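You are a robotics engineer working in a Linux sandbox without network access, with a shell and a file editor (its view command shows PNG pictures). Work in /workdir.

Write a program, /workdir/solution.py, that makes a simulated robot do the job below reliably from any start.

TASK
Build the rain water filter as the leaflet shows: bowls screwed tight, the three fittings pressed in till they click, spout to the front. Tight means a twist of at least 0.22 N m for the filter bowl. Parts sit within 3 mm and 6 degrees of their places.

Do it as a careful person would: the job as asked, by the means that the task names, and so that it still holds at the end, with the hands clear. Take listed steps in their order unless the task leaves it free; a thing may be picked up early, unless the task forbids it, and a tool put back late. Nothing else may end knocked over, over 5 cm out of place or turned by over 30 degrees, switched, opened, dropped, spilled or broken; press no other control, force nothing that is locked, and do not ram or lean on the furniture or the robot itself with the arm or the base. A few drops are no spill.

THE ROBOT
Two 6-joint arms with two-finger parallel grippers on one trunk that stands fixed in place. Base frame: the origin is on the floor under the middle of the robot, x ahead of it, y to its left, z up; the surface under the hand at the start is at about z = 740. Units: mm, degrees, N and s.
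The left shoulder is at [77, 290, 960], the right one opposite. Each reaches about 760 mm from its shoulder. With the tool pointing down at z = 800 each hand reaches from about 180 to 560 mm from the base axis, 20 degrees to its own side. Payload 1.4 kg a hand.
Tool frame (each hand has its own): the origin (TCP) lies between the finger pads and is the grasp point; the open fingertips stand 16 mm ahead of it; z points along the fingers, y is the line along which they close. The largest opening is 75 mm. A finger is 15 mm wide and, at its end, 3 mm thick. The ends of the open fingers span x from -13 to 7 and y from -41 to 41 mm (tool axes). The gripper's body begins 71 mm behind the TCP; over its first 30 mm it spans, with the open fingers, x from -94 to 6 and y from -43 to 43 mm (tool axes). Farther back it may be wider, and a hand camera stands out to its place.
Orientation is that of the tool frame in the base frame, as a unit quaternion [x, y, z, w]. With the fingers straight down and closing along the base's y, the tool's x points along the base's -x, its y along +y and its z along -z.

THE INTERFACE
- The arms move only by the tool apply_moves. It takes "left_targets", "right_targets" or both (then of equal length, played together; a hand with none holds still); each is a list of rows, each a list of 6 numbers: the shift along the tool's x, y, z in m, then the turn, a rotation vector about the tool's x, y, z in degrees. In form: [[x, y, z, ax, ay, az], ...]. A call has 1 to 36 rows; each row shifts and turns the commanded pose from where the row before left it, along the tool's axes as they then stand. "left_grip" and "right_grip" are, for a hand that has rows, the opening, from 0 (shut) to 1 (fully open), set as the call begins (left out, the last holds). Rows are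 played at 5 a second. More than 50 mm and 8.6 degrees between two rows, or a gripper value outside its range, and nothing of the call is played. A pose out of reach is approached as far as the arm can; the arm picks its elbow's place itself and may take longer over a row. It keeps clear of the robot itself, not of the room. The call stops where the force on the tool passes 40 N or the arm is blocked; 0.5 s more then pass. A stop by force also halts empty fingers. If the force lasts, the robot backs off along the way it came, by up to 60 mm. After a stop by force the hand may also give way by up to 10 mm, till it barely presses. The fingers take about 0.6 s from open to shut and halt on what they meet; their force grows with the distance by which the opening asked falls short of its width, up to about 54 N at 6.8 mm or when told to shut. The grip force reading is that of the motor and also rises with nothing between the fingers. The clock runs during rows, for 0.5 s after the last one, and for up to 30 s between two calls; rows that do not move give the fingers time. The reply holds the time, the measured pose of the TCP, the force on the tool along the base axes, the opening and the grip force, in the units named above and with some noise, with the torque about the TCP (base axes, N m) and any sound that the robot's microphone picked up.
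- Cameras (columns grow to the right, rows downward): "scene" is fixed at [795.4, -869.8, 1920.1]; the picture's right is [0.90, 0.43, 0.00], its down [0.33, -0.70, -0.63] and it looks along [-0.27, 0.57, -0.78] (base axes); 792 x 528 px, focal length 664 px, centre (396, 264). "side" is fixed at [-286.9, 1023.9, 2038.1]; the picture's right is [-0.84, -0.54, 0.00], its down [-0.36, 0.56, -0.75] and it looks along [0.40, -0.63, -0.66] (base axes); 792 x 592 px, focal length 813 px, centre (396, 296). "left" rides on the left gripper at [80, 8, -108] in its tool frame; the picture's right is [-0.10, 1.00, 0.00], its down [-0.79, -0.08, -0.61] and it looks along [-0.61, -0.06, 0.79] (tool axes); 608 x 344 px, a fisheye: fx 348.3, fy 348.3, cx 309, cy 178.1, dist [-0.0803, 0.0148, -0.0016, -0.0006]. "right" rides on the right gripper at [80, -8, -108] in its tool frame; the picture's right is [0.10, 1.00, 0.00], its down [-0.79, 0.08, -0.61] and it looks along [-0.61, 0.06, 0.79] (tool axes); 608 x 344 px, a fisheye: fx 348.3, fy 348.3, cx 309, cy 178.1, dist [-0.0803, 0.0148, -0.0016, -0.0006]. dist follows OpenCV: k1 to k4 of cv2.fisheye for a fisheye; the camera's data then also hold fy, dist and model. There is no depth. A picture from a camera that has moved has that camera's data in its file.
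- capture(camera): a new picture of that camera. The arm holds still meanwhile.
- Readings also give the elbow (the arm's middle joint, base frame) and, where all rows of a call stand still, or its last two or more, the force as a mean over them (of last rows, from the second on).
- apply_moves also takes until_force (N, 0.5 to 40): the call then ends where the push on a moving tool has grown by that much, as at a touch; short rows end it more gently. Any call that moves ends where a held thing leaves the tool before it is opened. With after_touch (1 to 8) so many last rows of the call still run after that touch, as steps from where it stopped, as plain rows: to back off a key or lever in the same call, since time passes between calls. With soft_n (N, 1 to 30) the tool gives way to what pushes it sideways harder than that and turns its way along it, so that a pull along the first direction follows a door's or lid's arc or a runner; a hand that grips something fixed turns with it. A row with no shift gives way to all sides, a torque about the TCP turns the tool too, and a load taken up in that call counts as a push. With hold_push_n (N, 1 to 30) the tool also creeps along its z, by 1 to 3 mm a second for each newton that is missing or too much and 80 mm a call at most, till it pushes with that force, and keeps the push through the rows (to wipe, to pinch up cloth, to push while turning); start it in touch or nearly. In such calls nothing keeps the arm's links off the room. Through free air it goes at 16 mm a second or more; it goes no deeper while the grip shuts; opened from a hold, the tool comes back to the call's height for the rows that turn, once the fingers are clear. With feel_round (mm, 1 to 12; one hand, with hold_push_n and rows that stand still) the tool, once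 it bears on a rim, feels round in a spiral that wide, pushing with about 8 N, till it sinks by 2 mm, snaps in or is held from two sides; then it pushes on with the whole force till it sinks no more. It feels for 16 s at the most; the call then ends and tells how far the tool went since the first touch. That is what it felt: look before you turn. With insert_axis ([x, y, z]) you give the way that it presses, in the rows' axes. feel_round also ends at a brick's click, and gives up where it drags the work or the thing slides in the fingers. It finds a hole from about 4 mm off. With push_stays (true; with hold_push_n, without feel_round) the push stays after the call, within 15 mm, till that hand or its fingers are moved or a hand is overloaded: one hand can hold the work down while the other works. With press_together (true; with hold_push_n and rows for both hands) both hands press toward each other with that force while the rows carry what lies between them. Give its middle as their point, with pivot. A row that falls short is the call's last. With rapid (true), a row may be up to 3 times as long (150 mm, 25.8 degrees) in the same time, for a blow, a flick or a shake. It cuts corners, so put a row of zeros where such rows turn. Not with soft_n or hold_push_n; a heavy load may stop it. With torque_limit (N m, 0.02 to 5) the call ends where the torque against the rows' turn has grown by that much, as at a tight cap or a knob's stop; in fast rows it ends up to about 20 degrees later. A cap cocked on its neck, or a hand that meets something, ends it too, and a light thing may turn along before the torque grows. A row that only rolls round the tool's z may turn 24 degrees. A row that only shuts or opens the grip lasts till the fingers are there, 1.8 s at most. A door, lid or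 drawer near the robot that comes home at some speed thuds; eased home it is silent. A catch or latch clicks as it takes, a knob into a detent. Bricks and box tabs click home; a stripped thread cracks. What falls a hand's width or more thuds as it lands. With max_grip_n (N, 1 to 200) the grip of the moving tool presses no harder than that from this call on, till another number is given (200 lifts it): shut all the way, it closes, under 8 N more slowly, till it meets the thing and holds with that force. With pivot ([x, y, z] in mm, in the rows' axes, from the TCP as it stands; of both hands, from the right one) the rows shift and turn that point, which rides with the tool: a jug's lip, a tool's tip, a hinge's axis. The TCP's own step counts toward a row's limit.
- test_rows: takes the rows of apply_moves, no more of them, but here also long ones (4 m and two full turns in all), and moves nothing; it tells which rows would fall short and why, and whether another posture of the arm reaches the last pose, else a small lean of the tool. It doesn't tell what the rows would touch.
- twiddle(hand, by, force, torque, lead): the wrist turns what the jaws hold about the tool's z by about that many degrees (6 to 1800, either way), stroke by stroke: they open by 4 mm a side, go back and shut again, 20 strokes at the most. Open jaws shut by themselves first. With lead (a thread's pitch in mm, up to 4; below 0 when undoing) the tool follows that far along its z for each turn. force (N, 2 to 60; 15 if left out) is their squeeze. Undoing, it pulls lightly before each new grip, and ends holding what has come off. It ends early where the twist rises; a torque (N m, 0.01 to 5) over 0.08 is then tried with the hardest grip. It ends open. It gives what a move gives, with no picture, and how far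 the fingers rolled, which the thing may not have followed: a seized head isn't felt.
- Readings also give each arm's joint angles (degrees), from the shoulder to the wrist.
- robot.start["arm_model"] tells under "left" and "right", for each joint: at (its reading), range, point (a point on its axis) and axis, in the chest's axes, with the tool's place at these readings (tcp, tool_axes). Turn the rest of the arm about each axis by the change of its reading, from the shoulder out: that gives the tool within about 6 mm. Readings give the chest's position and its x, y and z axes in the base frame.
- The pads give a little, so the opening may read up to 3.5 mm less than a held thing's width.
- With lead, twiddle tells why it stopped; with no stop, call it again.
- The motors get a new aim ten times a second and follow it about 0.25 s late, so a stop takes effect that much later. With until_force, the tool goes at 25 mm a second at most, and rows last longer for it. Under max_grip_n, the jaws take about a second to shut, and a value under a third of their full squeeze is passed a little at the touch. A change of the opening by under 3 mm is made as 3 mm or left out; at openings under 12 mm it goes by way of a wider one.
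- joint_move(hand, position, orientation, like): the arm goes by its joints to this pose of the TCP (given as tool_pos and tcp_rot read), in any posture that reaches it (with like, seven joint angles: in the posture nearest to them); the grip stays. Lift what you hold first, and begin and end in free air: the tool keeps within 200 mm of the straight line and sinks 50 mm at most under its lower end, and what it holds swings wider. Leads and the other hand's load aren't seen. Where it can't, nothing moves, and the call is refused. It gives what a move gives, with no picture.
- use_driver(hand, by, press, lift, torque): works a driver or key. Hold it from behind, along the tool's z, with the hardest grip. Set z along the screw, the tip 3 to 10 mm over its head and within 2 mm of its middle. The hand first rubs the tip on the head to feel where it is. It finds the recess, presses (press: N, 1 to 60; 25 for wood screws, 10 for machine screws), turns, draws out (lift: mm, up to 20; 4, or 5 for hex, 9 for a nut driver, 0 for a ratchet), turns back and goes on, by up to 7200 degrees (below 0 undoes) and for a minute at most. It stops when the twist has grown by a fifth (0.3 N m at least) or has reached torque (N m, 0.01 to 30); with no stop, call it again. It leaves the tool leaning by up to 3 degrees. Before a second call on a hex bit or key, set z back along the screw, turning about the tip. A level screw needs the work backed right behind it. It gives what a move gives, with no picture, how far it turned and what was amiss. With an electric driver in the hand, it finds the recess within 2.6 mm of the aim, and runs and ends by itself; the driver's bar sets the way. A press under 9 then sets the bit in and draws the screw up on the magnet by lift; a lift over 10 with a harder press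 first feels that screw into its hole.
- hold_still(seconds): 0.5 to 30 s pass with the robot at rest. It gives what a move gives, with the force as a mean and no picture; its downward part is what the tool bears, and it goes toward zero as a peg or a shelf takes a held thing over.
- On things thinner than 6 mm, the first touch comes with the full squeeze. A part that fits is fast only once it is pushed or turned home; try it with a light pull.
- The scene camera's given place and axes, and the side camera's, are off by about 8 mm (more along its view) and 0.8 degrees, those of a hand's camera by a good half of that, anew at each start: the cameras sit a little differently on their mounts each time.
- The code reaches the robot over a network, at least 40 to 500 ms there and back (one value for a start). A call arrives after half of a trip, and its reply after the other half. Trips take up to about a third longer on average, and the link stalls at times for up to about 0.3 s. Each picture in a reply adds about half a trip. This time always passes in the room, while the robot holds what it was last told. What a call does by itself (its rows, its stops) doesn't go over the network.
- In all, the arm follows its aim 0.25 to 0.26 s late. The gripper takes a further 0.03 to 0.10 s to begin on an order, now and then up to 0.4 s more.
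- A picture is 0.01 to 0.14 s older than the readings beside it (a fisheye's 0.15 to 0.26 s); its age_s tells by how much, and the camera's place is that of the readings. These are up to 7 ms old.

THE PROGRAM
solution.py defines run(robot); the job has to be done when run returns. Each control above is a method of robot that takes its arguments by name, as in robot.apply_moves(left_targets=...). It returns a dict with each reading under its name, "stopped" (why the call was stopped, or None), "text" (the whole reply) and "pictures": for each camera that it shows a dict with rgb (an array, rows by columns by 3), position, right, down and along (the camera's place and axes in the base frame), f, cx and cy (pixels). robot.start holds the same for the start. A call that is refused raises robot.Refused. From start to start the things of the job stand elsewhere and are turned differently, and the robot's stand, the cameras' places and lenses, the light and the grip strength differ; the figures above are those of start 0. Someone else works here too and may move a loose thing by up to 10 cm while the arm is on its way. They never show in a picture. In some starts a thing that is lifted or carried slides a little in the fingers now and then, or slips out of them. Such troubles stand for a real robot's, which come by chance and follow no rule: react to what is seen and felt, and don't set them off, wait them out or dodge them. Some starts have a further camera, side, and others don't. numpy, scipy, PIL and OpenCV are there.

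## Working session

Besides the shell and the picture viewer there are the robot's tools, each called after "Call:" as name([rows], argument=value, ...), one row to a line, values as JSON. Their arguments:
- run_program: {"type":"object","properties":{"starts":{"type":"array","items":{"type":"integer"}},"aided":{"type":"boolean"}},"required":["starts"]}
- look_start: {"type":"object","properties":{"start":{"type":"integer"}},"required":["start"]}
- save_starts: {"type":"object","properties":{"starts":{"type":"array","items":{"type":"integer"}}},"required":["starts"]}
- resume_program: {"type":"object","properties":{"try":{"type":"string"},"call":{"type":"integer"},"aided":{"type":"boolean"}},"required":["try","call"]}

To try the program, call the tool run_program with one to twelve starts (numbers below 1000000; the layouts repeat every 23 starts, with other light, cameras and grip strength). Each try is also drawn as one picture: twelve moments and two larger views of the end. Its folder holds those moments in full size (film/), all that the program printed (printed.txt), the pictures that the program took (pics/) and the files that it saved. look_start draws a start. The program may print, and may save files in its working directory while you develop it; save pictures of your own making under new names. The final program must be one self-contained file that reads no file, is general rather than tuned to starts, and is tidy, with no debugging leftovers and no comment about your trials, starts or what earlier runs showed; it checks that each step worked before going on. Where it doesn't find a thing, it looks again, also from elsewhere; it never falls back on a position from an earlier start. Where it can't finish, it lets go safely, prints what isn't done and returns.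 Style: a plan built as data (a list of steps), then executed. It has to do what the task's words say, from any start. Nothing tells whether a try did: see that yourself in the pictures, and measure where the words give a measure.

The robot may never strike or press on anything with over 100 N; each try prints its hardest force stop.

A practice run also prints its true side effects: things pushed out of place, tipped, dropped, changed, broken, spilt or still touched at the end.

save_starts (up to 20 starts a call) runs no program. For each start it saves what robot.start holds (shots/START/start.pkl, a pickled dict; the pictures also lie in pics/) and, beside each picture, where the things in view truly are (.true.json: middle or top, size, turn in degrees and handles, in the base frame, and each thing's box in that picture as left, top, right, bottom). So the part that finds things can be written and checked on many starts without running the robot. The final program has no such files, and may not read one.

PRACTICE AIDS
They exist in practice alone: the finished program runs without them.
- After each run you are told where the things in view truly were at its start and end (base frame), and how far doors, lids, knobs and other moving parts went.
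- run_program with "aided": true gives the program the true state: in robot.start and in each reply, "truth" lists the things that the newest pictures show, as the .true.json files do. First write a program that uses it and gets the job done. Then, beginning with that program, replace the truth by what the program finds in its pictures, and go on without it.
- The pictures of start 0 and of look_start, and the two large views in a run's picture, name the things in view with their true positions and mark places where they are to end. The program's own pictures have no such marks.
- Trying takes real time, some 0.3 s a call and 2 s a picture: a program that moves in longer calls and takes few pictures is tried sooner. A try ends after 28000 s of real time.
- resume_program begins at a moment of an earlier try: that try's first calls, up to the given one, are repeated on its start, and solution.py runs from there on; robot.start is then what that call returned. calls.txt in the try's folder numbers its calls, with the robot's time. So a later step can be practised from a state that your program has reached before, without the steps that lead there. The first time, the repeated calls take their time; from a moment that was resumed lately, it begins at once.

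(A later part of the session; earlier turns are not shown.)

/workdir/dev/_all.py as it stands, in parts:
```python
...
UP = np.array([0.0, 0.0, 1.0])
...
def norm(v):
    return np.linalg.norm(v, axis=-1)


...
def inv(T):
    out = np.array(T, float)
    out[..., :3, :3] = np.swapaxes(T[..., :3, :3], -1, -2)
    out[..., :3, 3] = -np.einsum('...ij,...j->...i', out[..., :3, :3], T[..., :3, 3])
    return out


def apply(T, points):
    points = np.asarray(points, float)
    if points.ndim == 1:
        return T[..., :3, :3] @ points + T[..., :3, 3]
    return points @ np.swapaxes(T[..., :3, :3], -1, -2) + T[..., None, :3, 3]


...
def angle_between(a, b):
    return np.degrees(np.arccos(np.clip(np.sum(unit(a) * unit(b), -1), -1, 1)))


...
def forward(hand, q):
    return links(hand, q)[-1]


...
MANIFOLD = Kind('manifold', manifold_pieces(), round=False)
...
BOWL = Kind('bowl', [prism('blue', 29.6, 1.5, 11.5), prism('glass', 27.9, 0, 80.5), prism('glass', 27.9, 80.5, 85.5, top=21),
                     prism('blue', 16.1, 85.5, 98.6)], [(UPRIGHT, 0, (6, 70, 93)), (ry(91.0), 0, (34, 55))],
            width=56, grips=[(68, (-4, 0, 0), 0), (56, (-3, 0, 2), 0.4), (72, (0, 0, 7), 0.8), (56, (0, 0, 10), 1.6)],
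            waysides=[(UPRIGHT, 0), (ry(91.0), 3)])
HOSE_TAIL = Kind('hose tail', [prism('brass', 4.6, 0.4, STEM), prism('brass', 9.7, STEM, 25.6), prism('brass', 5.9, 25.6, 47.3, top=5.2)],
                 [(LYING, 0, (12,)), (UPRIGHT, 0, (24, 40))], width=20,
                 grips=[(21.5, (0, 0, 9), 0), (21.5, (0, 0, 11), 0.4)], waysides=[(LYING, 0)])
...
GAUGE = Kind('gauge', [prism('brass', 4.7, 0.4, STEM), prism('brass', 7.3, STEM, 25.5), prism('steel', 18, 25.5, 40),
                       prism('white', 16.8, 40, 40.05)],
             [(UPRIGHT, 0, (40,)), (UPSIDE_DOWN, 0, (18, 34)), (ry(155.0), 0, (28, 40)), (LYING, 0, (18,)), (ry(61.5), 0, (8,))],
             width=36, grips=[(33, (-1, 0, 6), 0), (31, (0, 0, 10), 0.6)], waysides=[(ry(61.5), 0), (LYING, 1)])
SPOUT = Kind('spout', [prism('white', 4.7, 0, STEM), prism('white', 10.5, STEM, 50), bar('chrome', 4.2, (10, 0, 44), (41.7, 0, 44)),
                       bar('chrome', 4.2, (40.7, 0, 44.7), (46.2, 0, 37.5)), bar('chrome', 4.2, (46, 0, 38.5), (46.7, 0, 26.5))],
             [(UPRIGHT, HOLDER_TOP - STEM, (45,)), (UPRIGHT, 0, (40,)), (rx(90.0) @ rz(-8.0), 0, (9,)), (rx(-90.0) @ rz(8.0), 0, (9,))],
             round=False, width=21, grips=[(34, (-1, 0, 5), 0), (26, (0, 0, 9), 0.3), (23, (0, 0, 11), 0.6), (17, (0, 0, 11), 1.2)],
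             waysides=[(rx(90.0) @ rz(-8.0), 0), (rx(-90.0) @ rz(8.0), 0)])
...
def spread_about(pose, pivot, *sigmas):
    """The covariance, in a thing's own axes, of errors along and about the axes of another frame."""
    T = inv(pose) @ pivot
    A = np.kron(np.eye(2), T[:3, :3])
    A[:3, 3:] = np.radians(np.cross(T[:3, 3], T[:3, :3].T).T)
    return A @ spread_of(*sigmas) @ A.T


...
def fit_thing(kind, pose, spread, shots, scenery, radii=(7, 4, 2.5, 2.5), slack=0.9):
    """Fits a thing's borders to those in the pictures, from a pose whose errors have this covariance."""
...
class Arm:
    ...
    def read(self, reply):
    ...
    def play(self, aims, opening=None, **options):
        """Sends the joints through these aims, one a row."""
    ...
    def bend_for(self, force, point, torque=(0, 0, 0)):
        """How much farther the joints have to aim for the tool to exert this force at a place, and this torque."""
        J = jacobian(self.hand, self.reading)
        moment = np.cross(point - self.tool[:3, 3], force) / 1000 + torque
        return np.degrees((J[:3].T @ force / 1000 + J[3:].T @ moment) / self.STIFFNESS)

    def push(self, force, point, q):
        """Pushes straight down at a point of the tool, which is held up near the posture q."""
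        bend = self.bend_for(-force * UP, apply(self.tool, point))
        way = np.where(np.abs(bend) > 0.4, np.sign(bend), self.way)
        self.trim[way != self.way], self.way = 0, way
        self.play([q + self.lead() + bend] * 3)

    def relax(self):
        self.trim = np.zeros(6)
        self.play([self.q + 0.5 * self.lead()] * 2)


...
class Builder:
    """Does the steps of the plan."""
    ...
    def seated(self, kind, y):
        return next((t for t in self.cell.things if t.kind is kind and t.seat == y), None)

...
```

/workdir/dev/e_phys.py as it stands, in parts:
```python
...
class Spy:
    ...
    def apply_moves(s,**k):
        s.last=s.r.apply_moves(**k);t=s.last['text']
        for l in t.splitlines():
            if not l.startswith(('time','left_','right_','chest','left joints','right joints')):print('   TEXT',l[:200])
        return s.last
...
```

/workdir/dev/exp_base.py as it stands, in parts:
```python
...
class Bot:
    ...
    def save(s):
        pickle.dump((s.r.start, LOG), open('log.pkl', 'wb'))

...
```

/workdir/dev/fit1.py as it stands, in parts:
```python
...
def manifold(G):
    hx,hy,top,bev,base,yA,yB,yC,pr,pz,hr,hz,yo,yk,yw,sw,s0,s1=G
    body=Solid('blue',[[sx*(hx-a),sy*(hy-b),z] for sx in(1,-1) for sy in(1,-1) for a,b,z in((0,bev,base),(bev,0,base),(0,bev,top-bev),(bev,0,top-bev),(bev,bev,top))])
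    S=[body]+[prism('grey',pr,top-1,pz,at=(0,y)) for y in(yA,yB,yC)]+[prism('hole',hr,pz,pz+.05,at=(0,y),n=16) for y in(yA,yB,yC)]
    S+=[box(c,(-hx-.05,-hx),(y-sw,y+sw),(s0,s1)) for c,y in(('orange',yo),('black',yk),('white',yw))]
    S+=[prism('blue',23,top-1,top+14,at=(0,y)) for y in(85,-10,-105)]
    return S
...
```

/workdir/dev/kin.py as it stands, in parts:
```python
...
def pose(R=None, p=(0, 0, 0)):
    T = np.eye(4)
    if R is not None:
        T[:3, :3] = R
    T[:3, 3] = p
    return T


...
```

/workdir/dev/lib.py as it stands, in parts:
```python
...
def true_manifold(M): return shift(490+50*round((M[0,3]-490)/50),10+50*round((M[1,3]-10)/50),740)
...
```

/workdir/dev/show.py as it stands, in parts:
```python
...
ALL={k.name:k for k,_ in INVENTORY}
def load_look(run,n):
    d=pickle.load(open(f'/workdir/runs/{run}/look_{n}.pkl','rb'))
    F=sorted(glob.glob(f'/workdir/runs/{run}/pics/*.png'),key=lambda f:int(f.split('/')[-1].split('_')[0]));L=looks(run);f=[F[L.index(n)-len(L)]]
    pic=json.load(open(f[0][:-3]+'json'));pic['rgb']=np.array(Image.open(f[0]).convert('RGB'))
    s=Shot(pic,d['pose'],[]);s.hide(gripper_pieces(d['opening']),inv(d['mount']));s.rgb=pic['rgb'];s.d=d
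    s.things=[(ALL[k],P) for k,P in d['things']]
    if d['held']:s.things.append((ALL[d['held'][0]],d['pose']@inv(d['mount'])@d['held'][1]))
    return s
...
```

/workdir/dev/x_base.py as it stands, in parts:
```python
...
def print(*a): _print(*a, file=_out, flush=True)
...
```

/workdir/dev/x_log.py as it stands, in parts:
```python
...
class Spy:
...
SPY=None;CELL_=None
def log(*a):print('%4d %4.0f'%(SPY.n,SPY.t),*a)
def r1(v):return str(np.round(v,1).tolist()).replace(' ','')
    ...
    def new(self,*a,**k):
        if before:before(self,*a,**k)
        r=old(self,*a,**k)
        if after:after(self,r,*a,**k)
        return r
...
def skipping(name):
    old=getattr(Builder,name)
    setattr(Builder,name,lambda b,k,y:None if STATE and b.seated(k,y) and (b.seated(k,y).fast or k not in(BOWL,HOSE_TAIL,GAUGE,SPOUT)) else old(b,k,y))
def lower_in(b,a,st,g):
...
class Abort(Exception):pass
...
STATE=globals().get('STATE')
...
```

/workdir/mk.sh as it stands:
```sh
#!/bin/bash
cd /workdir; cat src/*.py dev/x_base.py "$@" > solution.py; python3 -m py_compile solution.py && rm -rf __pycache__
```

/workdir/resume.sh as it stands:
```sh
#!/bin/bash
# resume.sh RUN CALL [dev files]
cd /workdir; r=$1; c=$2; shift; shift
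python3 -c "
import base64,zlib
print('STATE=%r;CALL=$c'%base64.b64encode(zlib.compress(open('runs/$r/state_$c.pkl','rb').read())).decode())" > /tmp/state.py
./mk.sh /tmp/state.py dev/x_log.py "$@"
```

```bash
cd /workdir; python3 - <<'E'
s=open('dev/x_log.py').read()
s=s.replace("None if STATE and b.seated(k,y) and (b.seated(k,y).fast or k not in(BOWL,HOSE_TAIL,GAUGE,SPOUT)) else","None if STATE and (name=='clear' and any(t.seat is not None for t in b.cell.things) or b.seated(k,y) and (b.seated(k,y).fast or k not in(BOWL,HOSE_TAIL,GAUGE,SPOUT))) else")
open('dev/x_log.py','w').write(s)
E
./resume.sh 029_start21 754 dev/x_blk.py; awk '$1>=725 && $1<748' runs/029_start20/out.txt | cut -c1-190 | head -30
```

```text
 726 1803   confirm at[450,-350,748] tilt90 yaw61 | true-est[0.5,2.2,-0.2] tilt90 yaw-30 67/125
 726 1803  take spout r q[-19,34,124,7,48,-79] tilt45 roll-7 o33 back
 732 1828   aim at[451,-349,749] tilt90 yaw60 | true-est[-0.9,0.8,-0.9] tilt90 yaw-30 153/243
 735 1835   gripped 19.3 miss [2.5,-0.8,1.0] 
 739 1850   inhand [11.7] [0.1,-0.2,7.4] 62/132 53/127 o19.3 at[470,-157,834] tilt11 yaw-101 | true-est[-0.4,-4.7,-0.8] tilt1 yaw-104 bias None
 741 1854   inhand [0.1] [-0.6,0.2,0.7] 41/95 64/112 o19.3 at[472,-163,835] tilt1 yaw-104 | true-est[-1.0,-4.3,1.0] tilt12 yaw-107 bias None
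 741 1854   lower r q[-1,48,87,45,57,89] tilt33 roll0 o43 back to [490.0,-168.0,776.9]
 747 1867    push 3 [2.1,-178.5,44.5] F [-1.0,1.2,5.7]
```

Call:
resume_program(try="runs/029_start21", call=754, aided=true)

```text
start 21: the program ran to its end; ended at 1925 s after 22 calls; force stops 0; side effects: fb tail is still touched; picture: runs/031_start21/film.png
truly, at the start (base frame, mm): rubber seal middle [365.0, 104.0, 759.0], turned -79.0 degrees; pleated cartridge middle [516.0, 104.0, 781.0], turned -49.0 degrees; rubber seal middle [382.0, 16.0, 759.0], turned -79.0 degrees; carbon cartridge middle [457.0, 337.0, 781.0], turned -32.0 degrees; rubber seal middle [399.0, -73.0, 759.0], turned -79.0 degrees; resin cartridge middle [486.0, -19.0, 781.0], turned 48.0 degrees; filter bowl middle [660.0, -358.0, 768.0], turned 100.0 degrees; filter bowl middle [613.0, -523.0, 789.0], turned -105.0 degrees; filter bowl middle [515.0, -413.0, 789.0], turned -112.0 degrees; hose tail middle [472.0, -228.0, 750.0], turned -77.0 degrees; pressure gauge middle [447.0, -498.0, 760.0], turned -66.0 degrees; outlet spout middle [382.0, -333.0, 776.0], turned 136.0 degrees; seal rest middle [382.0, 16.0, 748.0], turned -79.0 degrees; fittings holder middle [404.0, -281.0, 751.0], turned -95.0 degrees
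truly, at the end (base frame, mm): rubber seal middle [589.0, -100.0, 775.0], turned -97.0 degrees; pleated cartridge middle [590.0, -6.0, 813.0], turned -48.0 degrees; rubber seal middle [590.0, -4.0, 775.0], turned -81.0 degrees; carbon cartridge middle [590.0, -100.0, 813.0], turned -118.0 degrees; rubber seal middle [590.0, -195.0, 775.0], turned -75.0 degrees; resin cartridge middle [590.0, -195.0, 813.0], turned 26.0 degrees; filter bowl middle [590.0, -195.0, 827.0], turned -177.0 degrees; filter bowl middle [590.0, -100.0, 827.0], turned -119.0 degrees; filter bowl middle [590.0, -5.0, 827.0], turned -126.0 degrees; hose tail middle [590.0, 107.0, 798.0], turned -160.0 degrees; pressure gauge middle [590.0, 60.0, 794.0], turned -71.0 degrees; outlet spout middle [382.0, -333.0, 776.0], turned 136.0 degrees; seal rest middle [379.0, 14.0, 748.0], turned -80.0 degrees; fittings holder middle [404.0, -281.0, 751.0], turned -95.0 degrees; leaflet middle [861.0, -154.0, 873.0], turned -80.0 degrees
```

```bash
cd /workdir; cut -c1-400 runs/031_start21/out.txt | head -22
```

```text
 755 1882 == place gauge 150.0 cpu0
 755 1882 == press gauge 150.0 cpu0
 756 1888 TEXT stops so far: 2, the hardest at 40 N
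 757 1888   aim at[590,60,795] tilt0 | true-est[0.0,-0.0,-0.1] tilt0 
 768 1910   gripped 34.6 miss [-0.8,-0.1,-1.0] l q[20,57,61,30,65,-35] tilt37 roll0 o58
 769 1912    push 6 [-1.6,150.8,31.8] F [0.9,0.4,8.9]
 769 1912 aim [20.7,60.6,64.6,33.9,67.4,-34.4] read [19.8,57.6,61.7,29.9,65.7,-35.3] gap [-40.4,11.0,-50.4]
 770 1913    push 12 [-4.1,152.0,29.1] F [0.0,0.3,13.5]
 770 1913 aim [20.7,63.0,66.1,37.1,68.8,-34.4] read [19.9,57.7,61.7,30.3,65.8,-35.3] gap [-65.2,24.6,-78.4]
 771 1915 STOP stopped in row 3 (left hand): the arm was blocked; the commanded pose is now the measured one
 771 1915 heard: snap
 771 1915 after stop read [19.8,57.4,61.9,29.6,65.7,-35.3] [587.1,62.1,814.0] F [0.4,0.6,19.1]
 772 1917 TEXT stops so far: 3, the hardest at 40 N
 772 1917 zero [19.8,57.3,61.8,29.6,65.6,-35.5] [587.6,61.8,815.3] F [-1.3,0.4,1.6] ['time: 1916.8', "left joints allow a turn about the tool's z of: [80.0, -160.0]", 'stops so far: 3, the hardest at 40 N']
 773 1918 zero [19.8,57.3,61.8,29.7,65.6,-35.6] [587.6,61.8,815.3] F [-1.4,0.6,2.0] ['time: 1918.4', "left joints allow a turn about the tool's z of: [80.0, -160.0]", 'stops so far: 3, the hardest at 40 N']
 774 1920 zero [19.8,57.3,61.8,29.7,65.6,-35.6] [587.6,61.9,815.3] F [-1.4,0.3,1.8] ['time: 1919.9', "left joints allow a turn about the tool's z of: [80.0, -160.0]", 'stops so far: 3, the hardest at 40 N']
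 775 1922 open [19.8,57.3,61.8,29.7,65.7,-35.5] [587.4,61.7,815.2] F [-1.3,0.6,1.0] ['time: 1922.1', "left joints allow a turn about the tool's z of: [80.0, -160.0]", 'stops so far: 3, the hardest at 40 N']
 776 1925 back40 [18.5,52.8,66.7,31.2,65.4,-36.4] [574.5,80.1,828.1] F [10.6,-4.0,-1.9] ['time: 1925.0', "left joints allow a turn about the tool's z of: [80.0, -160.0]", 'stops so far: 3, the hardest at 40 N']
Traceback (most recent call last):
  File "solution.py", line 2321, in run
    try:_run(SPY)
        ~~~~^^^^^
```

```bash
cd /workdir; cat > solution.py <<'E'
import numpy as np
def show(tag,r):
    print(tag,np.round(r['left_joint angles'],1).tolist(),np.round(r['left_tool_pos'],1).tolist(),r['left_contact_force'],r['left_opening'],[l for l in r['text'].splitlines() if not l.startswith(('left_','right_','chest','truth','left joints'))])
def run(robot):
    show('start',robot.start)
    for k in range(2):show('zero',robot.apply_moves(left_targets=[[0]*6]*3))
    show('open',robot.apply_moves(left_targets=[[0]*6]*3,left_grip=0.6))
    show('zero',robot.apply_moves(left_targets=[[0]*6]*3))
    show('small',robot.apply_moves(left_targets=[[0,0,-0.001,0,0,0]]+[[0]*6]*3))
    show('zero',robot.apply_moves(left_targets=[[0]*6]*3))
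E
```

```text
(no output)
```

Call:
resume_program(try="runs/029_start21", call=767, aided=true)

```text
start 21: the program ran to its end; ended at 1919 s after 6 calls; force stops 0; side effects: fb tail is still touched; picture: runs/032_start21/film.png
truly, at the start (base frame, mm): rubber seal middle [365.0, 104.0, 759.0], turned -79.0 degrees; pleated cartridge middle [516.0, 104.0, 781.0], turned -49.0 degrees; rubber seal middle [382.0, 16.0, 759.0], turned -79.0 degrees; carbon cartridge middle [457.0, 337.0, 781.0], turned -32.0 degrees; rubber seal middle [399.0, -73.0, 759.0], turned -79.0 degrees; resin cartridge middle [486.0, -19.0, 781.0], turned 48.0 degrees; filter bowl middle [660.0, -358.0, 768.0], turned 100.0 degrees; filter bowl middle [613.0, -523.0, 789.0], turned -105.0 degrees; filter bowl middle [515.0, -413.0, 789.0], turned -112.0 degrees; hose tail middle [472.0, -228.0, 750.0], turned -77.0 degrees; pressure gauge middle [447.0, -498.0, 760.0], turned -66.0 degrees; outlet spout middle [382.0, -333.0, 776.0], turned 136.0 degrees; seal rest middle [382.0, 16.0, 748.0], turned -79.0 degrees; fittings holder middle [404.0, -281.0, 751.0], turned -95.0 degrees
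truly, at the end (base frame, mm): rubber seal middle [589.0, -100.0, 775.0], turned -97.0 degrees; pleated cartridge middle [590.0, -6.0, 813.0], turned -48.0 degrees; rubber seal middle [590.0, -4.0, 775.0], turned -81.0 degrees; carbon cartridge middle [590.0, -100.0, 813.0], turned -118.0 degrees; rubber seal middle [590.0, -195.0, 775.0], turned -75.0 degrees; resin cartridge middle [590.0, -195.0, 813.0], turned 26.0 degrees; filter bowl middle [590.0, -195.0, 827.0], turned -177.0 degrees; filter bowl middle [590.0, -100.0, 827.0], turned -119.0 degrees; filter bowl middle [590.0, -5.0, 827.0], turned -126.0 degrees; hose tail middle [590.0, 107.0, 798.0], turned -160.0 degrees; pressure gauge middle [590.0, 60.0, 794.0], turned -70.0 degrees; outlet spout middle [382.0, -333.0, 776.0], turned 136.0 degrees; seal rest middle [379.0, 14.0, 748.0], turned -80.0 degrees; fittings holder middle [404.0, -281.0, 751.0], turned -95.0 degrees; leaflet middle [861.0, -154.0, 873.0], turned -80.0 degrees
start [19.8, 57.4, 0.0, 61.4, 29.8, 65.5, -34.9] [587.7, 60.5, 815.9] [7.0, -2.1, 4.1] 34.6 ['time: 1909.0', 'stops so far: 3, the hardest at 40 N']
zero [19.9, 57.4, 0.0, 61.5, 29.8, 65.6, -34.9] [587.7, 60.5, 815.9] [5.8, -1.0, 4.5] 34.6 ['time: 1910.5', 'stops so far: 3, the hardest at 40 N']
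zero [19.9, 57.4, 0.0, 61.5, 29.8, 65.6, -34.9] [587.6, 60.5, 815.9] [4.2, -0.9, 3.9] 34.6 ['time: 1912.0', 'stops so far: 3, the hardest at 40 N']
open [19.8, 57.3, 0.0, 61.5, 29.8, 65.6, -34.9] [588.1, 60.9, 816.9] [3.0, -0.9, 0.1] 45.4 ['time: 1913.8', "left hand out of reach, approached as far as the arm can: row 1 (row 1: the arm can't take that pose from this posture; short by 0.0 mm and 3.0 degrees)", 'stops so far: 3, the hardest at 40 N']
zero [19.8, 57.3, 0.0, 61.5, 29.8, 65.6, -34.9] [588.0, 60.9, 816.8] [2.8, -1.3, 0.0] 45.4 ['time: 1915.4', 'stops so far: 3, the hardest at 40 N']
small [19.9, 56.2, 0.0, 67.6, 23.3, 65.5, -35.0] [584.0, 61.3, 802.7] [9.8, -3.3, 0.6] 45.4 ['time: 1917.2', 'stops so far: 3, the hardest at 40 N']
zero [19.9, 56.2, 0.0, 67.7, 23.2, 65.5, -35.0] [583.9, 61.2, 802.6] [9.3, -2.0, 0.7] 45.4 ['time: 1918.7', 'stops so far: 3, the hardest at 40 N']
```

```bash
cd /workdir; cut -c1-500 runs/032_start21/printed.txt | head -22
```

```text
start [19.8, 57.4, 0.0, 61.4, 29.8, 65.5, -34.9] [587.7, 60.5, 815.9] [7.0, -2.1, 4.1] 34.6 ['time: 1909.0', 'stops so far: 3, the hardest at 40 N']
zero [19.9, 57.4, 0.0, 61.5, 29.8, 65.6, -34.9] [587.7, 60.5, 815.9] [5.8, -1.0, 4.5] 34.6 ['time: 1910.5', 'stops so far: 3, the hardest at 40 N']
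zero [19.9, 57.4, 0.0, 61.5, 29.8, 65.6, -34.9] [587.6, 60.5, 815.9] [4.2, -0.9, 3.9] 34.6 ['time: 1912.0', 'stops so far: 3, the hardest at 40 N']
open [19.8, 57.3, 0.0, 61.5, 29.8, 65.6, -34.9] [588.1, 60.9, 816.9] [3.0, -0.9, 0.1] 45.4 ['time: 1913.8', "left hand out of reach, approached as far as the arm can: row 1 (row 1: the arm can't take that pose from this posture; short by 0.0 mm and 3.0 degrees)", 'stops so far: 3, the hardest at 40 N']
zero [19.8, 57.3, 0.0, 61.5, 29.8, 65.6, -34.9] [588.0, 60.9, 816.8] [2.8, -1.3, 0.0] 45.4 ['time: 1915.4', 'stops so far: 3, the hardest at 40 N']
small [19.9, 56.2, 0.0, 67.6, 23.3, 65.5, -35.0] [584.0, 61.3, 802.7] [9.8, -3.3, 0.6] 45.4 ['time: 1917.2', 'stops so far: 3, the hardest at 40 N']
zero [19.9, 56.2, 0.0, 67.7, 23.2, 65.5, -35.0] [583.9, 61.2, 802.6] [9.3, -2.0, 0.7] 45.4 ['time: 1918.7', 'stops so far: 3, the hardest at 40 N']
```

```bash
cd /workdir; cat > dev/x_blk.py <<'E'
def click(b, arm, foot):
    arm.sounds, posture = '', arm.q
    arm.push(6, foot, posture)
    base = arm.aim.copy()
    def at(f): return base + arm.bend_for(-(f-6) * UP, apply(arm.tool, foot))
    for force in (12, 17, 22, 26, 30):
        try:
            arm.play([at(force-2), at(force-1), at(force), at(force-.5), at(6), at(6), at(6)])
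        except Trouble:
            log('stopped at', force); break
        log('pulse', force, 'read', r1(arm.reading), 'F', r1(arm.force), r1(apply(inv(CELL_.manifold.pose)@arm.tool,foot)))
    def show(tag, rep):
        arm.read(rep); log(tag, r1(arm.reading), r1(forward(arm.hand,arm.reading)[:3,3]), 'F', r1(arm.force), [l for l in rep['text'].splitlines() if not l.startswith(('left_','right_','chest','truth','left joints'))])
    arm.relax()
    show('open', SPY.apply_moves(left_targets=[[0]*6]*3, left_grip=0.6))
    show('small', SPY.apply_moves(left_targets=[[0,0,-0.001,0,0,0]]+[[0]*6]*2))
    raise Abort()
Builder.click=click
E
./resume.sh 029_start21 754 dev/x_blk.py
```

```text
(no output)
```

Call:
resume_program(try="runs/029_start21", call=754, aided=true)

```text
start 21: the program ran to its end; ended at 1921 s after 18 calls; force stops 0; side effects: none; picture: runs/033_start21/film.png
truly, at the start (base frame, mm): rubber seal middle [365.0, 104.0, 759.0], turned -79.0 degrees; pleated cartridge middle [516.0, 104.0, 781.0], turned -49.0 degrees; rubber seal middle [382.0, 16.0, 759.0], turned -79.0 degrees; carbon cartridge middle [457.0, 337.0, 781.0], turned -32.0 degrees; rubber seal middle [399.0, -73.0, 759.0], turned -79.0 degrees; resin cartridge middle [486.0, -19.0, 781.0], turned 48.0 degrees; filter bowl middle [660.0, -358.0, 768.0], turned 100.0 degrees; filter bowl middle [613.0, -523.0, 789.0], turned -105.0 degrees; filter bowl middle [515.0, -413.0, 789.0], turned -112.0 degrees; hose tail middle [472.0, -228.0, 750.0], turned -77.0 degrees; pressure gauge middle [447.0, -498.0, 760.0], turned -66.0 degrees; outlet spout middle [382.0, -333.0, 776.0], turned 136.0 degrees; seal rest middle [382.0, 16.0, 748.0], turned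 -79.0 degrees; fittings holder middle [404.0, -281.0, 751.0], turned -95.0 degrees
truly, at the end (base frame, mm): rubber seal middle [589.0, -100.0, 775.0], turned -97.0 degrees; pleated cartridge middle [590.0, -6.0, 813.0], turned -48.0 degrees; rubber seal middle [590.0, -4.0, 775.0], turned -81.0 degrees; carbon cartridge middle [590.0, -100.0, 813.0], turned -118.0 degrees; rubber seal middle [590.0, -195.0, 775.0], turned -75.0 degrees; resin cartridge middle [590.0, -195.0, 813.0], turned 26.0 degrees; filter bowl middle [590.0, -195.0, 827.0], turned -177.0 degrees; filter bowl middle [590.0, -100.0, 827.0], turned -119.0 degrees; filter bowl middle [590.0, -5.0, 827.0], turned -126.0 degrees; hose tail middle [590.0, 107.0, 798.0], turned -160.0 degrees; pressure gauge middle [590.0, 60.0, 794.0], turned -70.0 degrees; outlet spout middle [382.0, -333.0, 776.0], turned 136.0 degrees; seal rest middle [379.0, 14.0, 748.0], turned -80.0 degrees; fittings holder middle [404.0, -281.0, 751.0], turned -95.0 degrees; leaflet middle [861.0, -154.0, 873.0], turned -80.0 degrees
```

```bash
cd /workdir; cut -c1-400 runs/033_start21/out.txt | head -18
```

```text
 755 1882 == place gauge 150.0 cpu0
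 755 1882 == press gauge 150.0 cpu0
 756 1888 TEXT stops so far: 2, the hardest at 40 N
 757 1888   aim at[590,60,795] tilt0 | true-est[0.0,-0.0,-0.1] tilt0 
 764 1903   gripped 34.6 miss [-1.1,0.3,-1.7] l q[20,57,61,30,65,-35] tilt37 roll0 o58
 765 1905    push 6 [-2.3,151.3,31.2] F [1.7,0.2,8.3]
 766 1907 pulse 12 read [19.8,57.5,61.9,29.7,65.7,-34.8] F [0.5,0.7,10.5] [-2.1,151.2,31.0]
 767 1910 heard: snap
 767 1910 pulse 17 read [19.8,57.6,61.9,29.6,65.9,-34.8] F [-1.1,1.4,9.6] [-1.9,151.4,30.2]
 768 1913 pulse 22 read [19.8,57.6,61.9,29.6,66.0,-34.8] F [-3.8,1.7,9.6] [-2.0,151.6,30.0]
 769 1916 STOP stopped in row 8 (left hand): the arm was blocked; the commanded pose is now the measured one
 769 1916 stopped at 26
 770 1917 TEXT stops so far: 3, the hardest at 40 N
 771 1919 open [19.9,58.1,62.2,29.9,65.9,-34.7] [582.3,62.9,804.9] F [-0.9,0.8,2.4] ['time: 1918.7', 'stops so far: 3, the hardest at 40 N']
 772 1920 small [19.9,58.1,62.2,29.9,65.9,-34.7] [582.1,62.8,804.7] F [0.7,0.1,1.6] ['time: 1920.3', 'stops so far: 3, the hardest at 40 N']
Traceback (most recent call last):
  File "solution.py", line 2321, in run
    try:_run(SPY)
```

```bash
cd /workdir; cat > solution.py <<'E'
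import numpy as np
def show(tag,r):
    print(tag,np.round(r['left_joint angles'],1).tolist(),np.round(r['left_tool_pos'],1).tolist(),r['left_contact_force'],r['left_opening'],[l for l in r['text'].splitlines() if not l.startswith(('left_','right_','chest','truth','left joints'))]);return r
def run(robot):
    show('start',robot.start)
    r=show('open',robot.apply_moves(left_targets=[[0]*6]*3,left_grip=0.6))
    show('jm',robot.joint_move(hand='left',position=list(r['left_tool_pos']),orientation=list(r['left_tcp_rot']),like=list(r['left_joint angles'])))
    show('small',robot.apply_moves(left_targets=[[0,0,-0.001,0,0,0]]+[[0]*6]*3))
    show('open',robot.apply_moves(left_targets=[[0]*6]*3,left_grip=0.7))
    show('small',robot.apply_moves(left_targets=[[0,0,-0.001,0,0,0]]+[[0]*6]*3))
E
```

```text
(no output)
```

Call:
resume_program(try="runs/029_start21", call=767, aided=true)

```text
start 21: the program ran to its end; ended at 1917 s after 5 calls; force stops 0; side effects: none; picture: runs/034_start21/film.png
truly, at the start (base frame, mm): rubber seal middle [365.0, 104.0, 759.0], turned -79.0 degrees; pleated cartridge middle [516.0, 104.0, 781.0], turned -49.0 degrees; rubber seal middle [382.0, 16.0, 759.0], turned -79.0 degrees; carbon cartridge middle [457.0, 337.0, 781.0], turned -32.0 degrees; rubber seal middle [399.0, -73.0, 759.0], turned -79.0 degrees; resin cartridge middle [486.0, -19.0, 781.0], turned 48.0 degrees; filter bowl middle [660.0, -358.0, 768.0], turned 100.0 degrees; filter bowl middle [613.0, -523.0, 789.0], turned -105.0 degrees; filter bowl middle [515.0, -413.0, 789.0], turned -112.0 degrees; hose tail middle [472.0, -228.0, 750.0], turned -77.0 degrees; pressure gauge middle [447.0, -498.0, 760.0], turned -66.0 degrees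; outlet spout middle [382.0, -333.0, 776.0], turned 136.0 degrees; seal rest middle [382.0, 16.0, 748.0], turned -79.0 degrees; fittings holder middle [404.0, -281.0, 751.0], turned -95.0 degrees
truly, at the end (base frame, mm): rubber seal middle [589.0, -100.0, 775.0], turned -97.0 degrees; pleated cartridge middle [590.0, -6.0, 813.0], turned -48.0 degrees; rubber seal middle [590.0, -4.0, 775.0], turned -81.0 degrees; carbon cartridge middle [590.0, -100.0, 813.0], turned -118.0 degrees; rubber seal middle [590.0, -195.0, 775.0], turned -75.0 degrees; resin cartridge middle [590.0, -195.0, 813.0], turned 26.0 degrees; filter bowl middle [590.0, -195.0, 827.0], turned -177.0 degrees; filter bowl middle [590.0, -100.0, 827.0], turned -119.0 degrees; filter bowl middle [590.0, -5.0, 827.0], turned -126.0 degrees; hose tail middle [590.0, 107.0, 798.0], turned -160.0 degrees; pressure gauge middle [590.0, 60.0, 794.0], turned -70.0 degrees; outlet spout middle [382.0, -333.0, 776.0], turned 136.0 degrees; seal rest middle [379.0, 14.0, 748.0], turned -80.0 degrees; leaflet middle [861.0, -154.0, 873.0], turned -80.0 degrees; fittings holder middle [404.0, -281.0, 751.0], turned -95.0 degrees
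start [19.8, 57.4, 0.0, 61.4, 29.8, 65.5, -34.9] [587.7, 60.5, 815.9] [7.0, -2.1, 4.1] 34.6 ['time: 1909.0', 'stops so far: 3, the hardest at 40 N']
open [19.8, 57.4, 0.0, 61.5, 29.8, 65.5, -34.9] [588.0, 61.1, 816.9] [2.6, -1.1, 0.9] 45.4 ['time: 1910.8', "left hand out of reach, approached as far as the arm can: row 1 (row 1: the arm can't take that pose from this posture; short by 0.0 mm and 3.0 degrees)", 'stops so far: 3, the hardest at 40 N']
jm [19.8, 57.4, 0.0, 61.5, 29.8, 65.5, -34.9] [588.1, 61.5, 816.8] [-0.1, 0.3, 0.0] 45.4 ['time: 1911.9', 'stops so far: 3, the hardest at 40 N']
small [19.7, 57.3, 0.0, 61.5, 29.8, 65.5, -34.9] [588.3, 61.6, 816.9] [-0.6, 1.2, -0.2] 45.4 ['time: 1913.6', 'stops so far: 3, the hardest at 40 N']
open [19.7, 57.3, 0.0, 61.5, 29.8, 65.5, -34.9] [588.4, 61.6, 817.0] [3.6, -1.2, -0.1] 52.5 ['time: 1915.1', 'stops so far: 3, the hardest at 40 N']
small [19.7, 57.3, 0.0, 61.5, 29.8, 65.5, -34.9] [588.5, 62.1, 817.0] [4.7, -1.2, -0.7] 52.5 ['time: 1916.9', 'stops so far: 3, the hardest at 40 N']
```

```bash
cd /workdir; export OMP_NUM_THREADS=1 OPENBLAS_NUM_THREADS=1; python3 dev/show.py 029_start20 spout 45 739 741 838 858; cp v/a.png v/b.png;  python3 dev/show.py 029_start17 gauge 40 628 648 657 659; python3 -c "
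from PIL import Image
a,b=Image.open('/workdir/v/b.png'),Image.open('/workdir/v/a.png');c=Image.new('RGB',(a.width,a.height*2));c.paste(a,(0,0));c.paste(b,(0,a.height));c.save('/workdir/v/a.png')"; cat dev/t35.py
```

```text
import sys;sys.argv=['x'];__name__='x'
exec(open('/workdir/dev/show.py').read())
NAMES={'seal':'rubber seal','bowl':'filter bowl','gauge':'pressure gauge','spout':'outlet spout'}
def sight(s,hand,M,others,plate,spread):
    def wanted(points, inner, outer):
        return np.where(inner == 'blue', (points[:, 2] > 5) & (points[:, 2] < DECK + 0.1) & np.isin(outer,('table','plate') if plate else ('table',)),
                            (inner == 'hole') | (outer == 'blue'))
    def match(T, radius):
        camera = M @ inv(T)
        return s.match(MANIFOLD.pieces, T, radius, [(p, inv(camera) @ at) for p, at in others], wanted)
    mount=nominal_mount(hand);handle=s.pose@inv(mount)
    view = (lambda P: (inv(P @ mount) @ M, inv(mount)), match)
    h,H,g,ag,ex=align([view],handle,spread,(10,6,3,2),handle,-1)
    return h@mount,ag,ex
out=[]
for f in sorted(glob.glob('/workdir/runs/*/out.txt')):
    run=f.split('/')[-2]
    if run<'019':continue
    prev=''
    for l in open(f):
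        if 'inhand' in l and 'inhand' not in prev:
            n=int(l.split()[0]);s=load_look(run,n);d=s.d;k=ALL[d['held'][0]];M=d['M'];back=M@inv(true_manifold(M))
            T=[t for t in d['truth'] if t['name']==NAMES.get(k.name,k.name)]
            P=s.things[-1][1]
            if not T or abs(apply(inv(M),P[:3,3])[0])>30:continue
            t=min(T,key=lambda t:norm(apply(back,t['centre'])-apply(P,k.middle)));c=apply(back,t['centre'])
            sc=[(MANIFOLD.pieces,M)]+[(kk.pieces,p) for kk,p in s.things[:-1]];roll=5 if k is SEAL else 1
            tool=d['pose']@inv(d['mount'])
            F=fit_thing(k,P,spread_about(P,tool,2,.4,2,roll,2,roll),[s],sc,(4,3,2,1.5),slack=.2)
            rel=inv(s.pose)@F.pose
            txt='%s %d %-6s %s e0%s'%(run,n,k.name[:6],'N' if 'None' in l else 's',c-apply(F.pose,k.middle))
            row=[c-apply(F.pose,k.middle)]
            for plate in (0,1):
                cam,ag,ex=sight(s,d['hand'],M,[(kk.pieces,p) for kk,p in s.things],plate,spread_of(2,.4))
                e=c-apply(cam@rel,k.middle);txt+=' | %d/%d %s'%(ag,ex,e);row.append(e)
            out.append(('None' in l,k.name,row))
            if 'None' in l:print(txt)
        prev=l
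for none in (True,False):
    E=np.array([r for n,k,r in out if n==none and k!='seal']);print(none,len(E),np.median(norm(E[...,:2]),0),np.percentile(norm(E[...,:2]),85,0))
```

View /workdir/v/a.png

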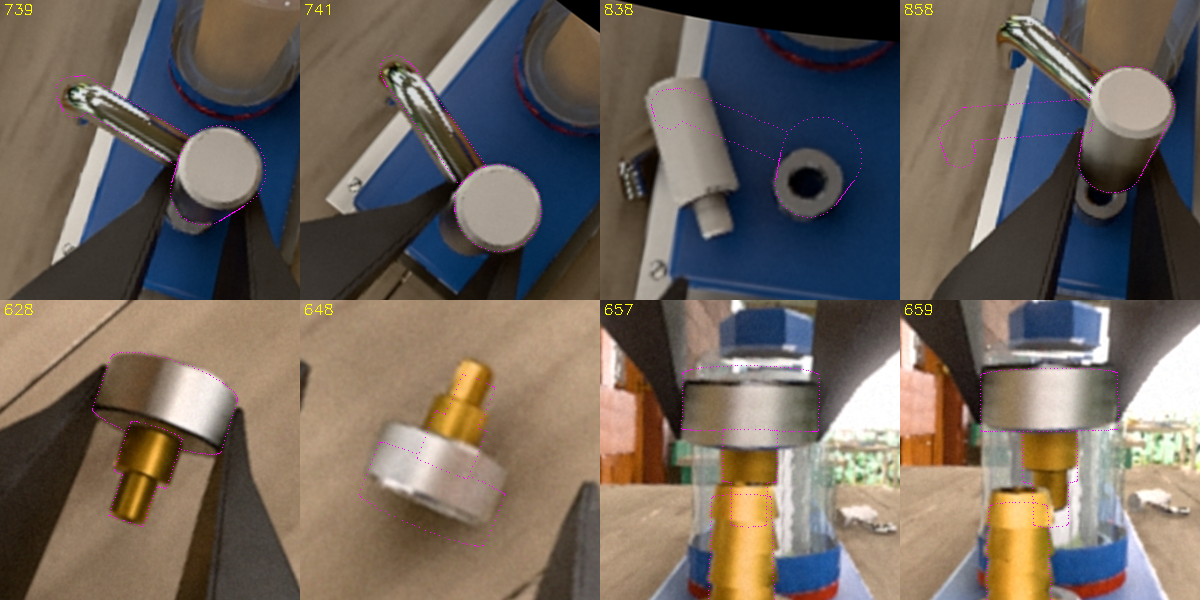

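```bash
cd /workdir; export OMP_NUM_THREADS=1 OPENBLAS_NUM_THREADS=1; cat > dev/t40.py <<'E'
import sys;sys.argv=['x'];__name__='x'
exec(open('/workdir/dev/show.py').read())
NAMES={'seal':'rubber seal','bowl':'filter bowl','gauge':'pressure gauge','spout':'outlet spout'}
for f in sorted(glob.glob('/workdir/runs/*/out.txt')):
    run=f.split('/')[-2]
    if run<'019':continue
    prev=''
    for l in open(f):
        if 'inhand' in l and 'inhand' not in prev:
            n=int(l.split()[0]);s=load_look(run,n);d=s.d;k=ALL[d['held'][0]];M=d['M'];back=M@inv(true_manifold(M))
            T=[t for t in d['truth'] if t['name']==NAMES.get(k.name,k.name)]
            P=s.things[-1][1]
            if not T or k not in(GAUGE,SPOUT,HOSE_TAIL):prev=l;continue
            t=min(T,key=lambda t:norm(apply(back,t['centre'])-apply(P,k.middle)));c=apply(back,t['centre'])
            sc=[(MANIFOLD.pieces,M)]+[(kk.pieces,p) for kk,p in s.things[:-1]]
            tool=d['pose']@inv(d['mount'])
            e=lambda Q:'%4.1f/%3.0f'%(norm(c-apply(Q,k.middle)),angle_between(Q[:3,2],UP)-t['tilt'])
            txt='%s %3d %-5s view%3d tilt%3d prior %s'%(run[:3]+run[9:],n,k.name[:5],angle_between(s.pose[:3,3]-P[:3,3],P[:3,2]),t['tilt'],e(P))
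            for far,turn,roll,radii in((1,.3,.3,(3,2,1.5)),(1.3,2,1,(3,2,1.5)),(4,2,1,(9,6,4,2.5,1.5))):
                F=fit_thing(k,P,spread_about(P,tool,far,.4,far,roll,turn,roll),[s],sc,radii,slack=.2)
                txt+=' | %3d/%3d %s'%(F.agreeing,F.expected,e(F.pose))
            print(txt)
        prev=l
E
python3 dev/t40.py | sort -k3,3 -s
```

```text
0190 595 gauge view 47 tilt  2 prior  0.4/ -2 |   8/ 14  1.0/ -2 |   8/ 14  0.9/ -2 |   8/ 14  1.2/ -2
01910 580 gauge view 57 tilt 67 prior  3.4/ -4 |  36/ 56  2.9/ -4 |  36/ 55  3.0/ -5 |  39/ 59  2.4/ -5
01910 601 gauge view 62 tilt  2 prior  2.4/ -1 |  31/ 61  0.9/ -1 |  41/ 63  0.9/ -0 |  41/ 56  1.7/  1
0192 569 gauge view 74 tilt  1 prior  2.0/ -0 |  57/ 84  1.8/ -0 |  62/ 85  2.5/  1 |  66/ 84  2.0/  2
0196 587 gauge view 88 tilt 92 prior  3.5/ -2 |  35/ 56  4.8/ -2 |  34/ 56  5.1/ -2 |  42/ 60  7.8/  0
0201 613 gauge view 11 tilt  2 prior  1.6/ -1 |  52/103  1.0/ -1 |  53/ 97  1.2/  2 |  55/ 99  1.4/  2
0205 577 gauge view 18 tilt 64 prior  2.6/  1 |  17/ 48  3.6/  1 |  17/ 48  3.8/  1 |  21/ 49  4.8/  2
0205 599 gauge view 11 tilt  1 prior  4.6/ -1 |  31/ 95  3.3/ -1 |  46/ 93  2.9/  3 |  32/ 90  1.9/  1
0208 637 gauge view 59 tilt 62 prior  1.9/  1 |  37/ 66  2.0/  1 |  39/ 65  2.4/  0 |  45/ 65  5.4/ -1
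0208 662 gauge view 11 tilt  3 prior  2.6/ -0 |  47/ 95  1.9/ -0 |  41/ 99  1.7/  2 |  56/ 93  1.6/  2
0209  57 gauge view 68 tilt 61 prior  1.3/  1 |  72/103  1.3/  1 |  72/103  1.4/  0 |  77/107  1.8/  0
0229 658 gauge view 12 tilt  3 prior  2.1/ -3 |  44/ 92  2.8/ -3 |  46/ 93  2.1/  1 |  43/ 94  2.8/  1
0229 772 gauge view  3 tilt 52 prior  2.0/ 12 |  27/ 44  2.0/ 12 |  26/ 44  2.1/ 12 |  35/ 47  5.9/ 12
0229 796 gauge view 12 tilt  9 prior  1.1/ -8 |  39/ 95  1.4/ -8 |  50/ 98  0.8/ -6 |  50/ 98  0.8/ -6
02611 721 gauge view 61 tilt  2 prior  1.0/ -0 |  31/ 63  0.9/ -0 |  37/ 62  0.6/ -0 |  39/ 65  0.7/ -1
02614 652 gauge view 62 tilt  1 prior  1.1/ -0 |  39/ 61  1.4/ -0 |  37/ 60  1.4/ -0 |  42/ 60  1.9/  0
02615 648 gauge view 74 tilt  1 prior  2.1/  0 |  47/ 86  2.1/ -0 |  58/ 87  2.6/ -0 |  61/ 87  4.0/  1
02616 712 gauge view 73 tilt 62 prior  5.0/  1 |  25/ 55  4.6/  0 |  36/ 54  3.4/ -3 |  57/ 97  5.3/ -0
02616 888 gauge view 76 tilt  1 prior  2.1/ -0 |  17/ 33  2.3/ -1 |  27/ 34  2.1/  1 |  25/ 32  2.9/  1
0264 756 gauge view 61 tilt  2 prior  1.5/ -0 |  33/ 60  1.1/ -0 |  41/ 60  1.4/ -1 |  41/ 61  2.1/ -1
02917 628 gauge view 89 tilt 91 prior  4.3/ -1 |  31/ 62  4.1/ -1 |  32/ 63  4.3/ -0 |  46/ 63  7.6/  1
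02917 630 gauge view 91 tilt 99 prior  8.1/  0 |  44/ 65  8.5/  0 |  42/ 63  8.6/  2 |  44/ 64 10.1/  2
02917 657 gauge view 80 tilt  7 prior  4.8/ -6 |  13/ 43  4.7/ -6 |  14/ 43  4.7/ -6 |  31/ 43  5.1/ -6
02917 772 gauge view 78 tilt 54 prior  3.3/  7 |  25/ 56  3.4/  7 |  25/ 56  3.6/  7 |  27/ 54  4.4/  7
02917 793 gauge view 53 tilt  1 prior  0.6/ -0 |  35/ 56  0.4/ -0 |  33/ 52  0.4/ -1 |  35/ 51  2.3/  0
02918 697 gauge view 75 tilt 61 prior  2.7/  1 |  30/ 53  2.3/  0 |  35/ 51  2.1/ -1 |  41/ 55  2.7/ -2
02918 731 gauge view 54 tilt  3 prior  1.8/ -1 |  25/ 53  2.0/ -2 |  27/ 55  2.0/ -2 |  28/ 56  3.4/ -1
02919 655 gauge view 48 tilt  1 prior  1.3/ -0 |   0/  4  1.3/ -0 |   0/  4  0.9/ -0 |   3/  4  1.1/ -0
02919 689 gauge view 55 tilt  6 prior  1.8/ -6 |   9/ 59  1.3/ -6 |  19/ 61  0.9/ -4 |  19/ 60  2.3/ -4
02920 674 gauge view 78 tilt  1 prior  2.3/  0 |  29/ 50  2.9/  0 |  34/ 49  2.2/  2 |  30/ 45  2.2/  2
02921 653 gauge view 59 tilt 61 prior  4.2/  0 |  27/ 69  4.4/  0 |  33/ 65  4.0/ -2 |  38/ 68  4.5/ -2
02921 684 gauge view 87 tilt  1 prior  3.6/ -0 |  56/106  1.6/ -0 |  58/106  1.6/ -0 |  56/106  1.6/ -0
02922 787 gauge view174 tilt 91 prior  3.2/ -1 |  33/ 53  2.8/ -1 |  34/ 54  3.2/ -0 |  55/ 56 10.9/ -1
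02922 817 gauge view 73 tilt  1 prior  3.4/ -1 |  30/ 63  3.3/ -1 |  37/106  2.3/  1 |  42/ 61  1.7/  2
0190 554 hose  view 23 tilt  3 prior  2.1/ -2 |  29/ 43  2.0/ -2 |  36/ 41  1.7/ -0 |  37/ 42  2.4/ -1
01910 531 hose  view 10 tilt  2 prior  1.9/ -0 |  10/ 26  1.6/ -0 |  16/ 30  2.0/  1 |  17/ 29  0.8/  0
0192  60 hose  view107 tilt 90 prior  2.8/ -0 |  49/ 64  2.8/ -0 |  48/ 63  3.1/  0 |  49/ 63  3.8/ -0
0192 533 hose  view 77 tilt  2 prior  0.5/  0 |  25/ 70  0.6/  0 |  22/ 70  0.5/  0 |  20/ 71  1.2/  0
0196 548 hose  view  8 tilt  1 prior  3.1/  0 |  20/ 23  2.5/ -0 |  14/ 21  2.6/ -0 |  16/ 20  0.5/  0
0201 545 hose  view116 tilt 90 prior  0.7/  0 |  39/ 52  0.8/  0 |  42/ 55  0.8/  1 |  37/ 53  1.2/  1
0201 572 hose  view  8 tilt  2 prior  2.0/ -1 |  23/ 30  1.5/ -1 |  24/ 33  1.6/ -1 |  22/ 32  1.4/ -1
0205 538 hose  view 10 tilt  2 prior  2.6/ -1 |  10/ 22  1.6/ -1 |  16/ 26  1.5/ -2 |  18/ 26  0.9/ -1
0208 564 hose  view141 tilt 89 prior  4.4/  1 |  18/ 37  4.3/  1 |  18/ 37  4.2/  1 |  20/ 38  4.3/  1
0208 588 hose  view 77 tilt  2 prior  1.1/ -1 |  40/ 76  0.7/ -1 |  42/ 75  1.0/ -1 |  40/ 74  1.8/ -1
0229 596 hose  view 46 tilt 90 prior  2.7/ -1 |  41/ 59  2.3/ -1 |  41/ 59  2.6/ -2 |  42/ 60  2.9/ -3
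0229 617 hose  view 80 tilt  2 prior  0.5/ -1 |  14/ 74  0.7/ -1 |  13/ 74  0.7/ -1 |  20/ 75  0.9/ -0
02611 649 hose  view 48 tilt 90 prior  2.6/ -0 |  43/ 60  2.6/ -0 |  41/ 58  2.8/ -0 |  45/ 57  3.3/ -1
02611 675 hose  view 78 tilt  0 prior  3.0/  1 |   9/ 74  2.8/  1 |  12/ 74  2.7/  1 |  17/ 77  2.2/  1
02612  61 hose  view134 tilt 89 prior  4.0/  1 |  33/ 44  3.6/  1 |  31/ 44  3.4/  2 |  31/ 45  3.4/  1
02612 649 hose  view 80 tilt  2 prior  2.3/ -1 |  24/ 69  1.2/ -1 |  25/ 67  1.1/ -1 |  20/ 70  1.6/ -1
02614 612 hose  view 84 tilt  3 prior  1.6/ -2 |  16/ 75  1.5/ -2 |  15/ 75  1.7/ -2 |  20/ 76  5.4/ -2
02615 597 hose  view  9 tilt  1 prior  1.5/ -0 |  19/ 27  1.0/ -0 |  17/ 28  1.1/ -1 |  24/ 33  0.8/ -0
02616 661 hose  view 10 tilt  2 prior  1.8/ -0 |  11/ 24  1.7/ -0 |  11/ 20  1.6/ -1 |  11/ 25  1.0/ -1
0264 643 hose  view118 tilt 90 prior  2.2/  0 |  34/ 50  2.2/  0 |  32/ 48  2.3/ -0 |  42/ 54  3.5/  1
0264 686 hose  view 80 tilt  3 prior  6.3/ -2 |   9/ 66  5.8/ -2 |   9/ 66  5.8/ -2 |  26/ 60  2.2/ -1
02917 579 hose  view 80 tilt  2 prior  3.2/ -1 |  18/ 75  1.6/ -1 |  19/ 72  1.6/ -1 |  22/ 77  0.8/ -2
02918 891 hose  view158 tilt 91 prior  2.7/ -0 |  15/ 30  2.4/ -0 |  15/ 30  2.4/ -1 |  16/ 29  2.2/ -1
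02918 917 hose  view 78 tilt  2 prior  1.8/ -2 |  36/ 77  1.1/ -2 |  36/ 77  1.0/ -1 |  34/ 76  1.0/ -2
02919  59 hose  view 21 tilt 89 prior  2.7/  0 |  33/ 40  2.3/  0 |  35/ 38  2.8/ -0 |  36/ 38  3.4/ -0
02919 607 hose  view 79 tilt  1 prior  1.1/ -1 |  21/ 72  0.9/ -1 |  22/ 74  0.9/ -1 |  23/ 77  1.7/ -1
02920 616 hose  view 80 tilt  2 prior  1.3/ -1 |  15/ 73  1.1/ -1 |  17/ 72  1.0/ -1 |  17/ 72  1.0/ -1
02921 608 hose  view 83 tilt  1 prior  3.1/ -0 |   8/ 80  2.6/ -0 |  10/ 81  2.9/  0 |  11/ 83  1.7/  0
02922 709 hose  view 42 tilt 90 prior  0.5/  0 |  35/ 53  0.4/  0 |  37/ 51  0.4/ -0 |  35/ 50  1.2/ -1
02922 733 hose  view 10 tilt  2 prior  1.8/ -1 |  13/ 28  1.4/ -1 |  18/ 28  1.2/ -1 |  17/ 28  3.2/ -2
0190 631 spout view 34 tilt  1 prior  1.0/ -1 |  49/112  0.5/ -1 |  50/112  0.6/ -1 |  55/115  1.7/ -1
01910 646 spout view 93 tilt  1 prior  4.4/  1 |  11/ 56  4.4/  1 |  18/ 54  4.4/ -0 |  17/ 52  3.1/ -0
0192 622 spout view 94 tilt  1 prior  2.8/  0 |  10/ 67  3.3/  0 |  12/ 68  3.5/ -0 |  18/ 69  4.8/ -0
0201 657 spout view 35 tilt  2 prior  2.5/ -1 |  43/105  1.4/ -1 |  40/103  1.3/ -1 |  41/ 96  2.9/ -1
0205 636 spout view 96 tilt  2 prior  7.8/ -1 |   2/ 67  7.9/ -1 |   3/ 69  7.7/ -1 |  12/ 70  4.2/ -2
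0208 700 spout view 16 tilt  1 prior  5.2/ -1 |  26/102  5.1/ -1 |  37/104  3.8/  1 |  37/105  3.5/  2
0229 857 spout view  8 tilt  1 prior  2.3/ -0 |  36/113  1.7/ -0 |  43/114  1.7/ -0 |  49/111  1.6/ -0
02611 758 spout view 17 tilt  1 prior  5.4/ -1 |   0/ 62  5.1/ -1 |   7/ 71  4.4/  0 |   7/ 76  4.2/ -1
02614 691 spout view 34 tilt  1 prior  1.2/ -1 |  61/117  0.9/ -1 |  62/118  0.7/ -0 |  62/118  0.7/ -0
02615 703 spout view 93 tilt  1 prior  0.6/ -0 |  15/ 67  1.2/ -0 |  21/ 69  1.3/  0 |  21/ 68  1.6/  0
02616 820 spout view 42 tilt 90 prior  1.4/ -0 |  56/137  1.6/ -0 |  54/137  1.8/  1 |  56/134  2.0/  1
02616 843 spout view 10 tilt  1 prior  3.9/ -1 |  34/100  3.1/ -1 |  26/ 92  1.7/  2 |  32/ 98  1.3/  1
0264 798 spout view 43 tilt  2 prior  0.4/ -1 |  30/ 91  0.7/ -1 |  31/ 92  0.8/ -0 |  32/ 97  2.6/  0
02917 833 spout view117 tilt 89 prior  2.2/  0 |  47/ 92  1.2/  0 |  51/ 92  1.4/  0 |  46/ 92  1.9/ -2
02917 856 spout view 14 tilt  1 prior  2.7/ -0 |  38/ 91  2.7/ -0 |  47/ 93  2.0/  2 |  47/ 95  2.0/  2
02918 780 spout view116 tilt 89 prior  1.4/  1 |  48/ 89  0.8/  1 |  52/ 88  0.9/  1 |  49/ 88  0.9/  1
02918 802 spout view  9 tilt  1 prior  1.5/ -0 |  34/101  1.6/ -0 |  47/101  0.9/  2 |  43/104  1.0/  2
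02919 731 spout view 53 tilt 89 prior  2.3/  1 |  46/129  3.3/  0 |  53/130  3.3/ -1 |  61/129  4.5/ -1
02919 751 spout view  9 tilt  2 prior  1.4/ -2 |  47/ 98  1.3/ -1 |  53/ 95  0.8/  0 |  48/ 94  0.8/  0
02920 715 spout view 55 tilt 90 prior  1.0/ -0 |  60/137  1.1/ -0 |  58/141  1.1/ -1 |  58/139  1.1/ -0
02920 739 spout view 10 tilt  1 prior  6.1/ -0 |  28/112  5.0/ -0 |  33/109  3.2/  0 |  40/107  0.7/  1
02920 858 spout view 23 tilt  2 prior 16.7/ -1 |  34/135 17.2/ -1 |  35/136 17.1/ -1 |  35/134 17.3/ -1
02922 857 spout view 53 tilt  2 prior  1.1/ -2 |  22/101  1.2/ -1 |  20/ 98  1.2/ -0 |  21/102  1.1/ -0
```

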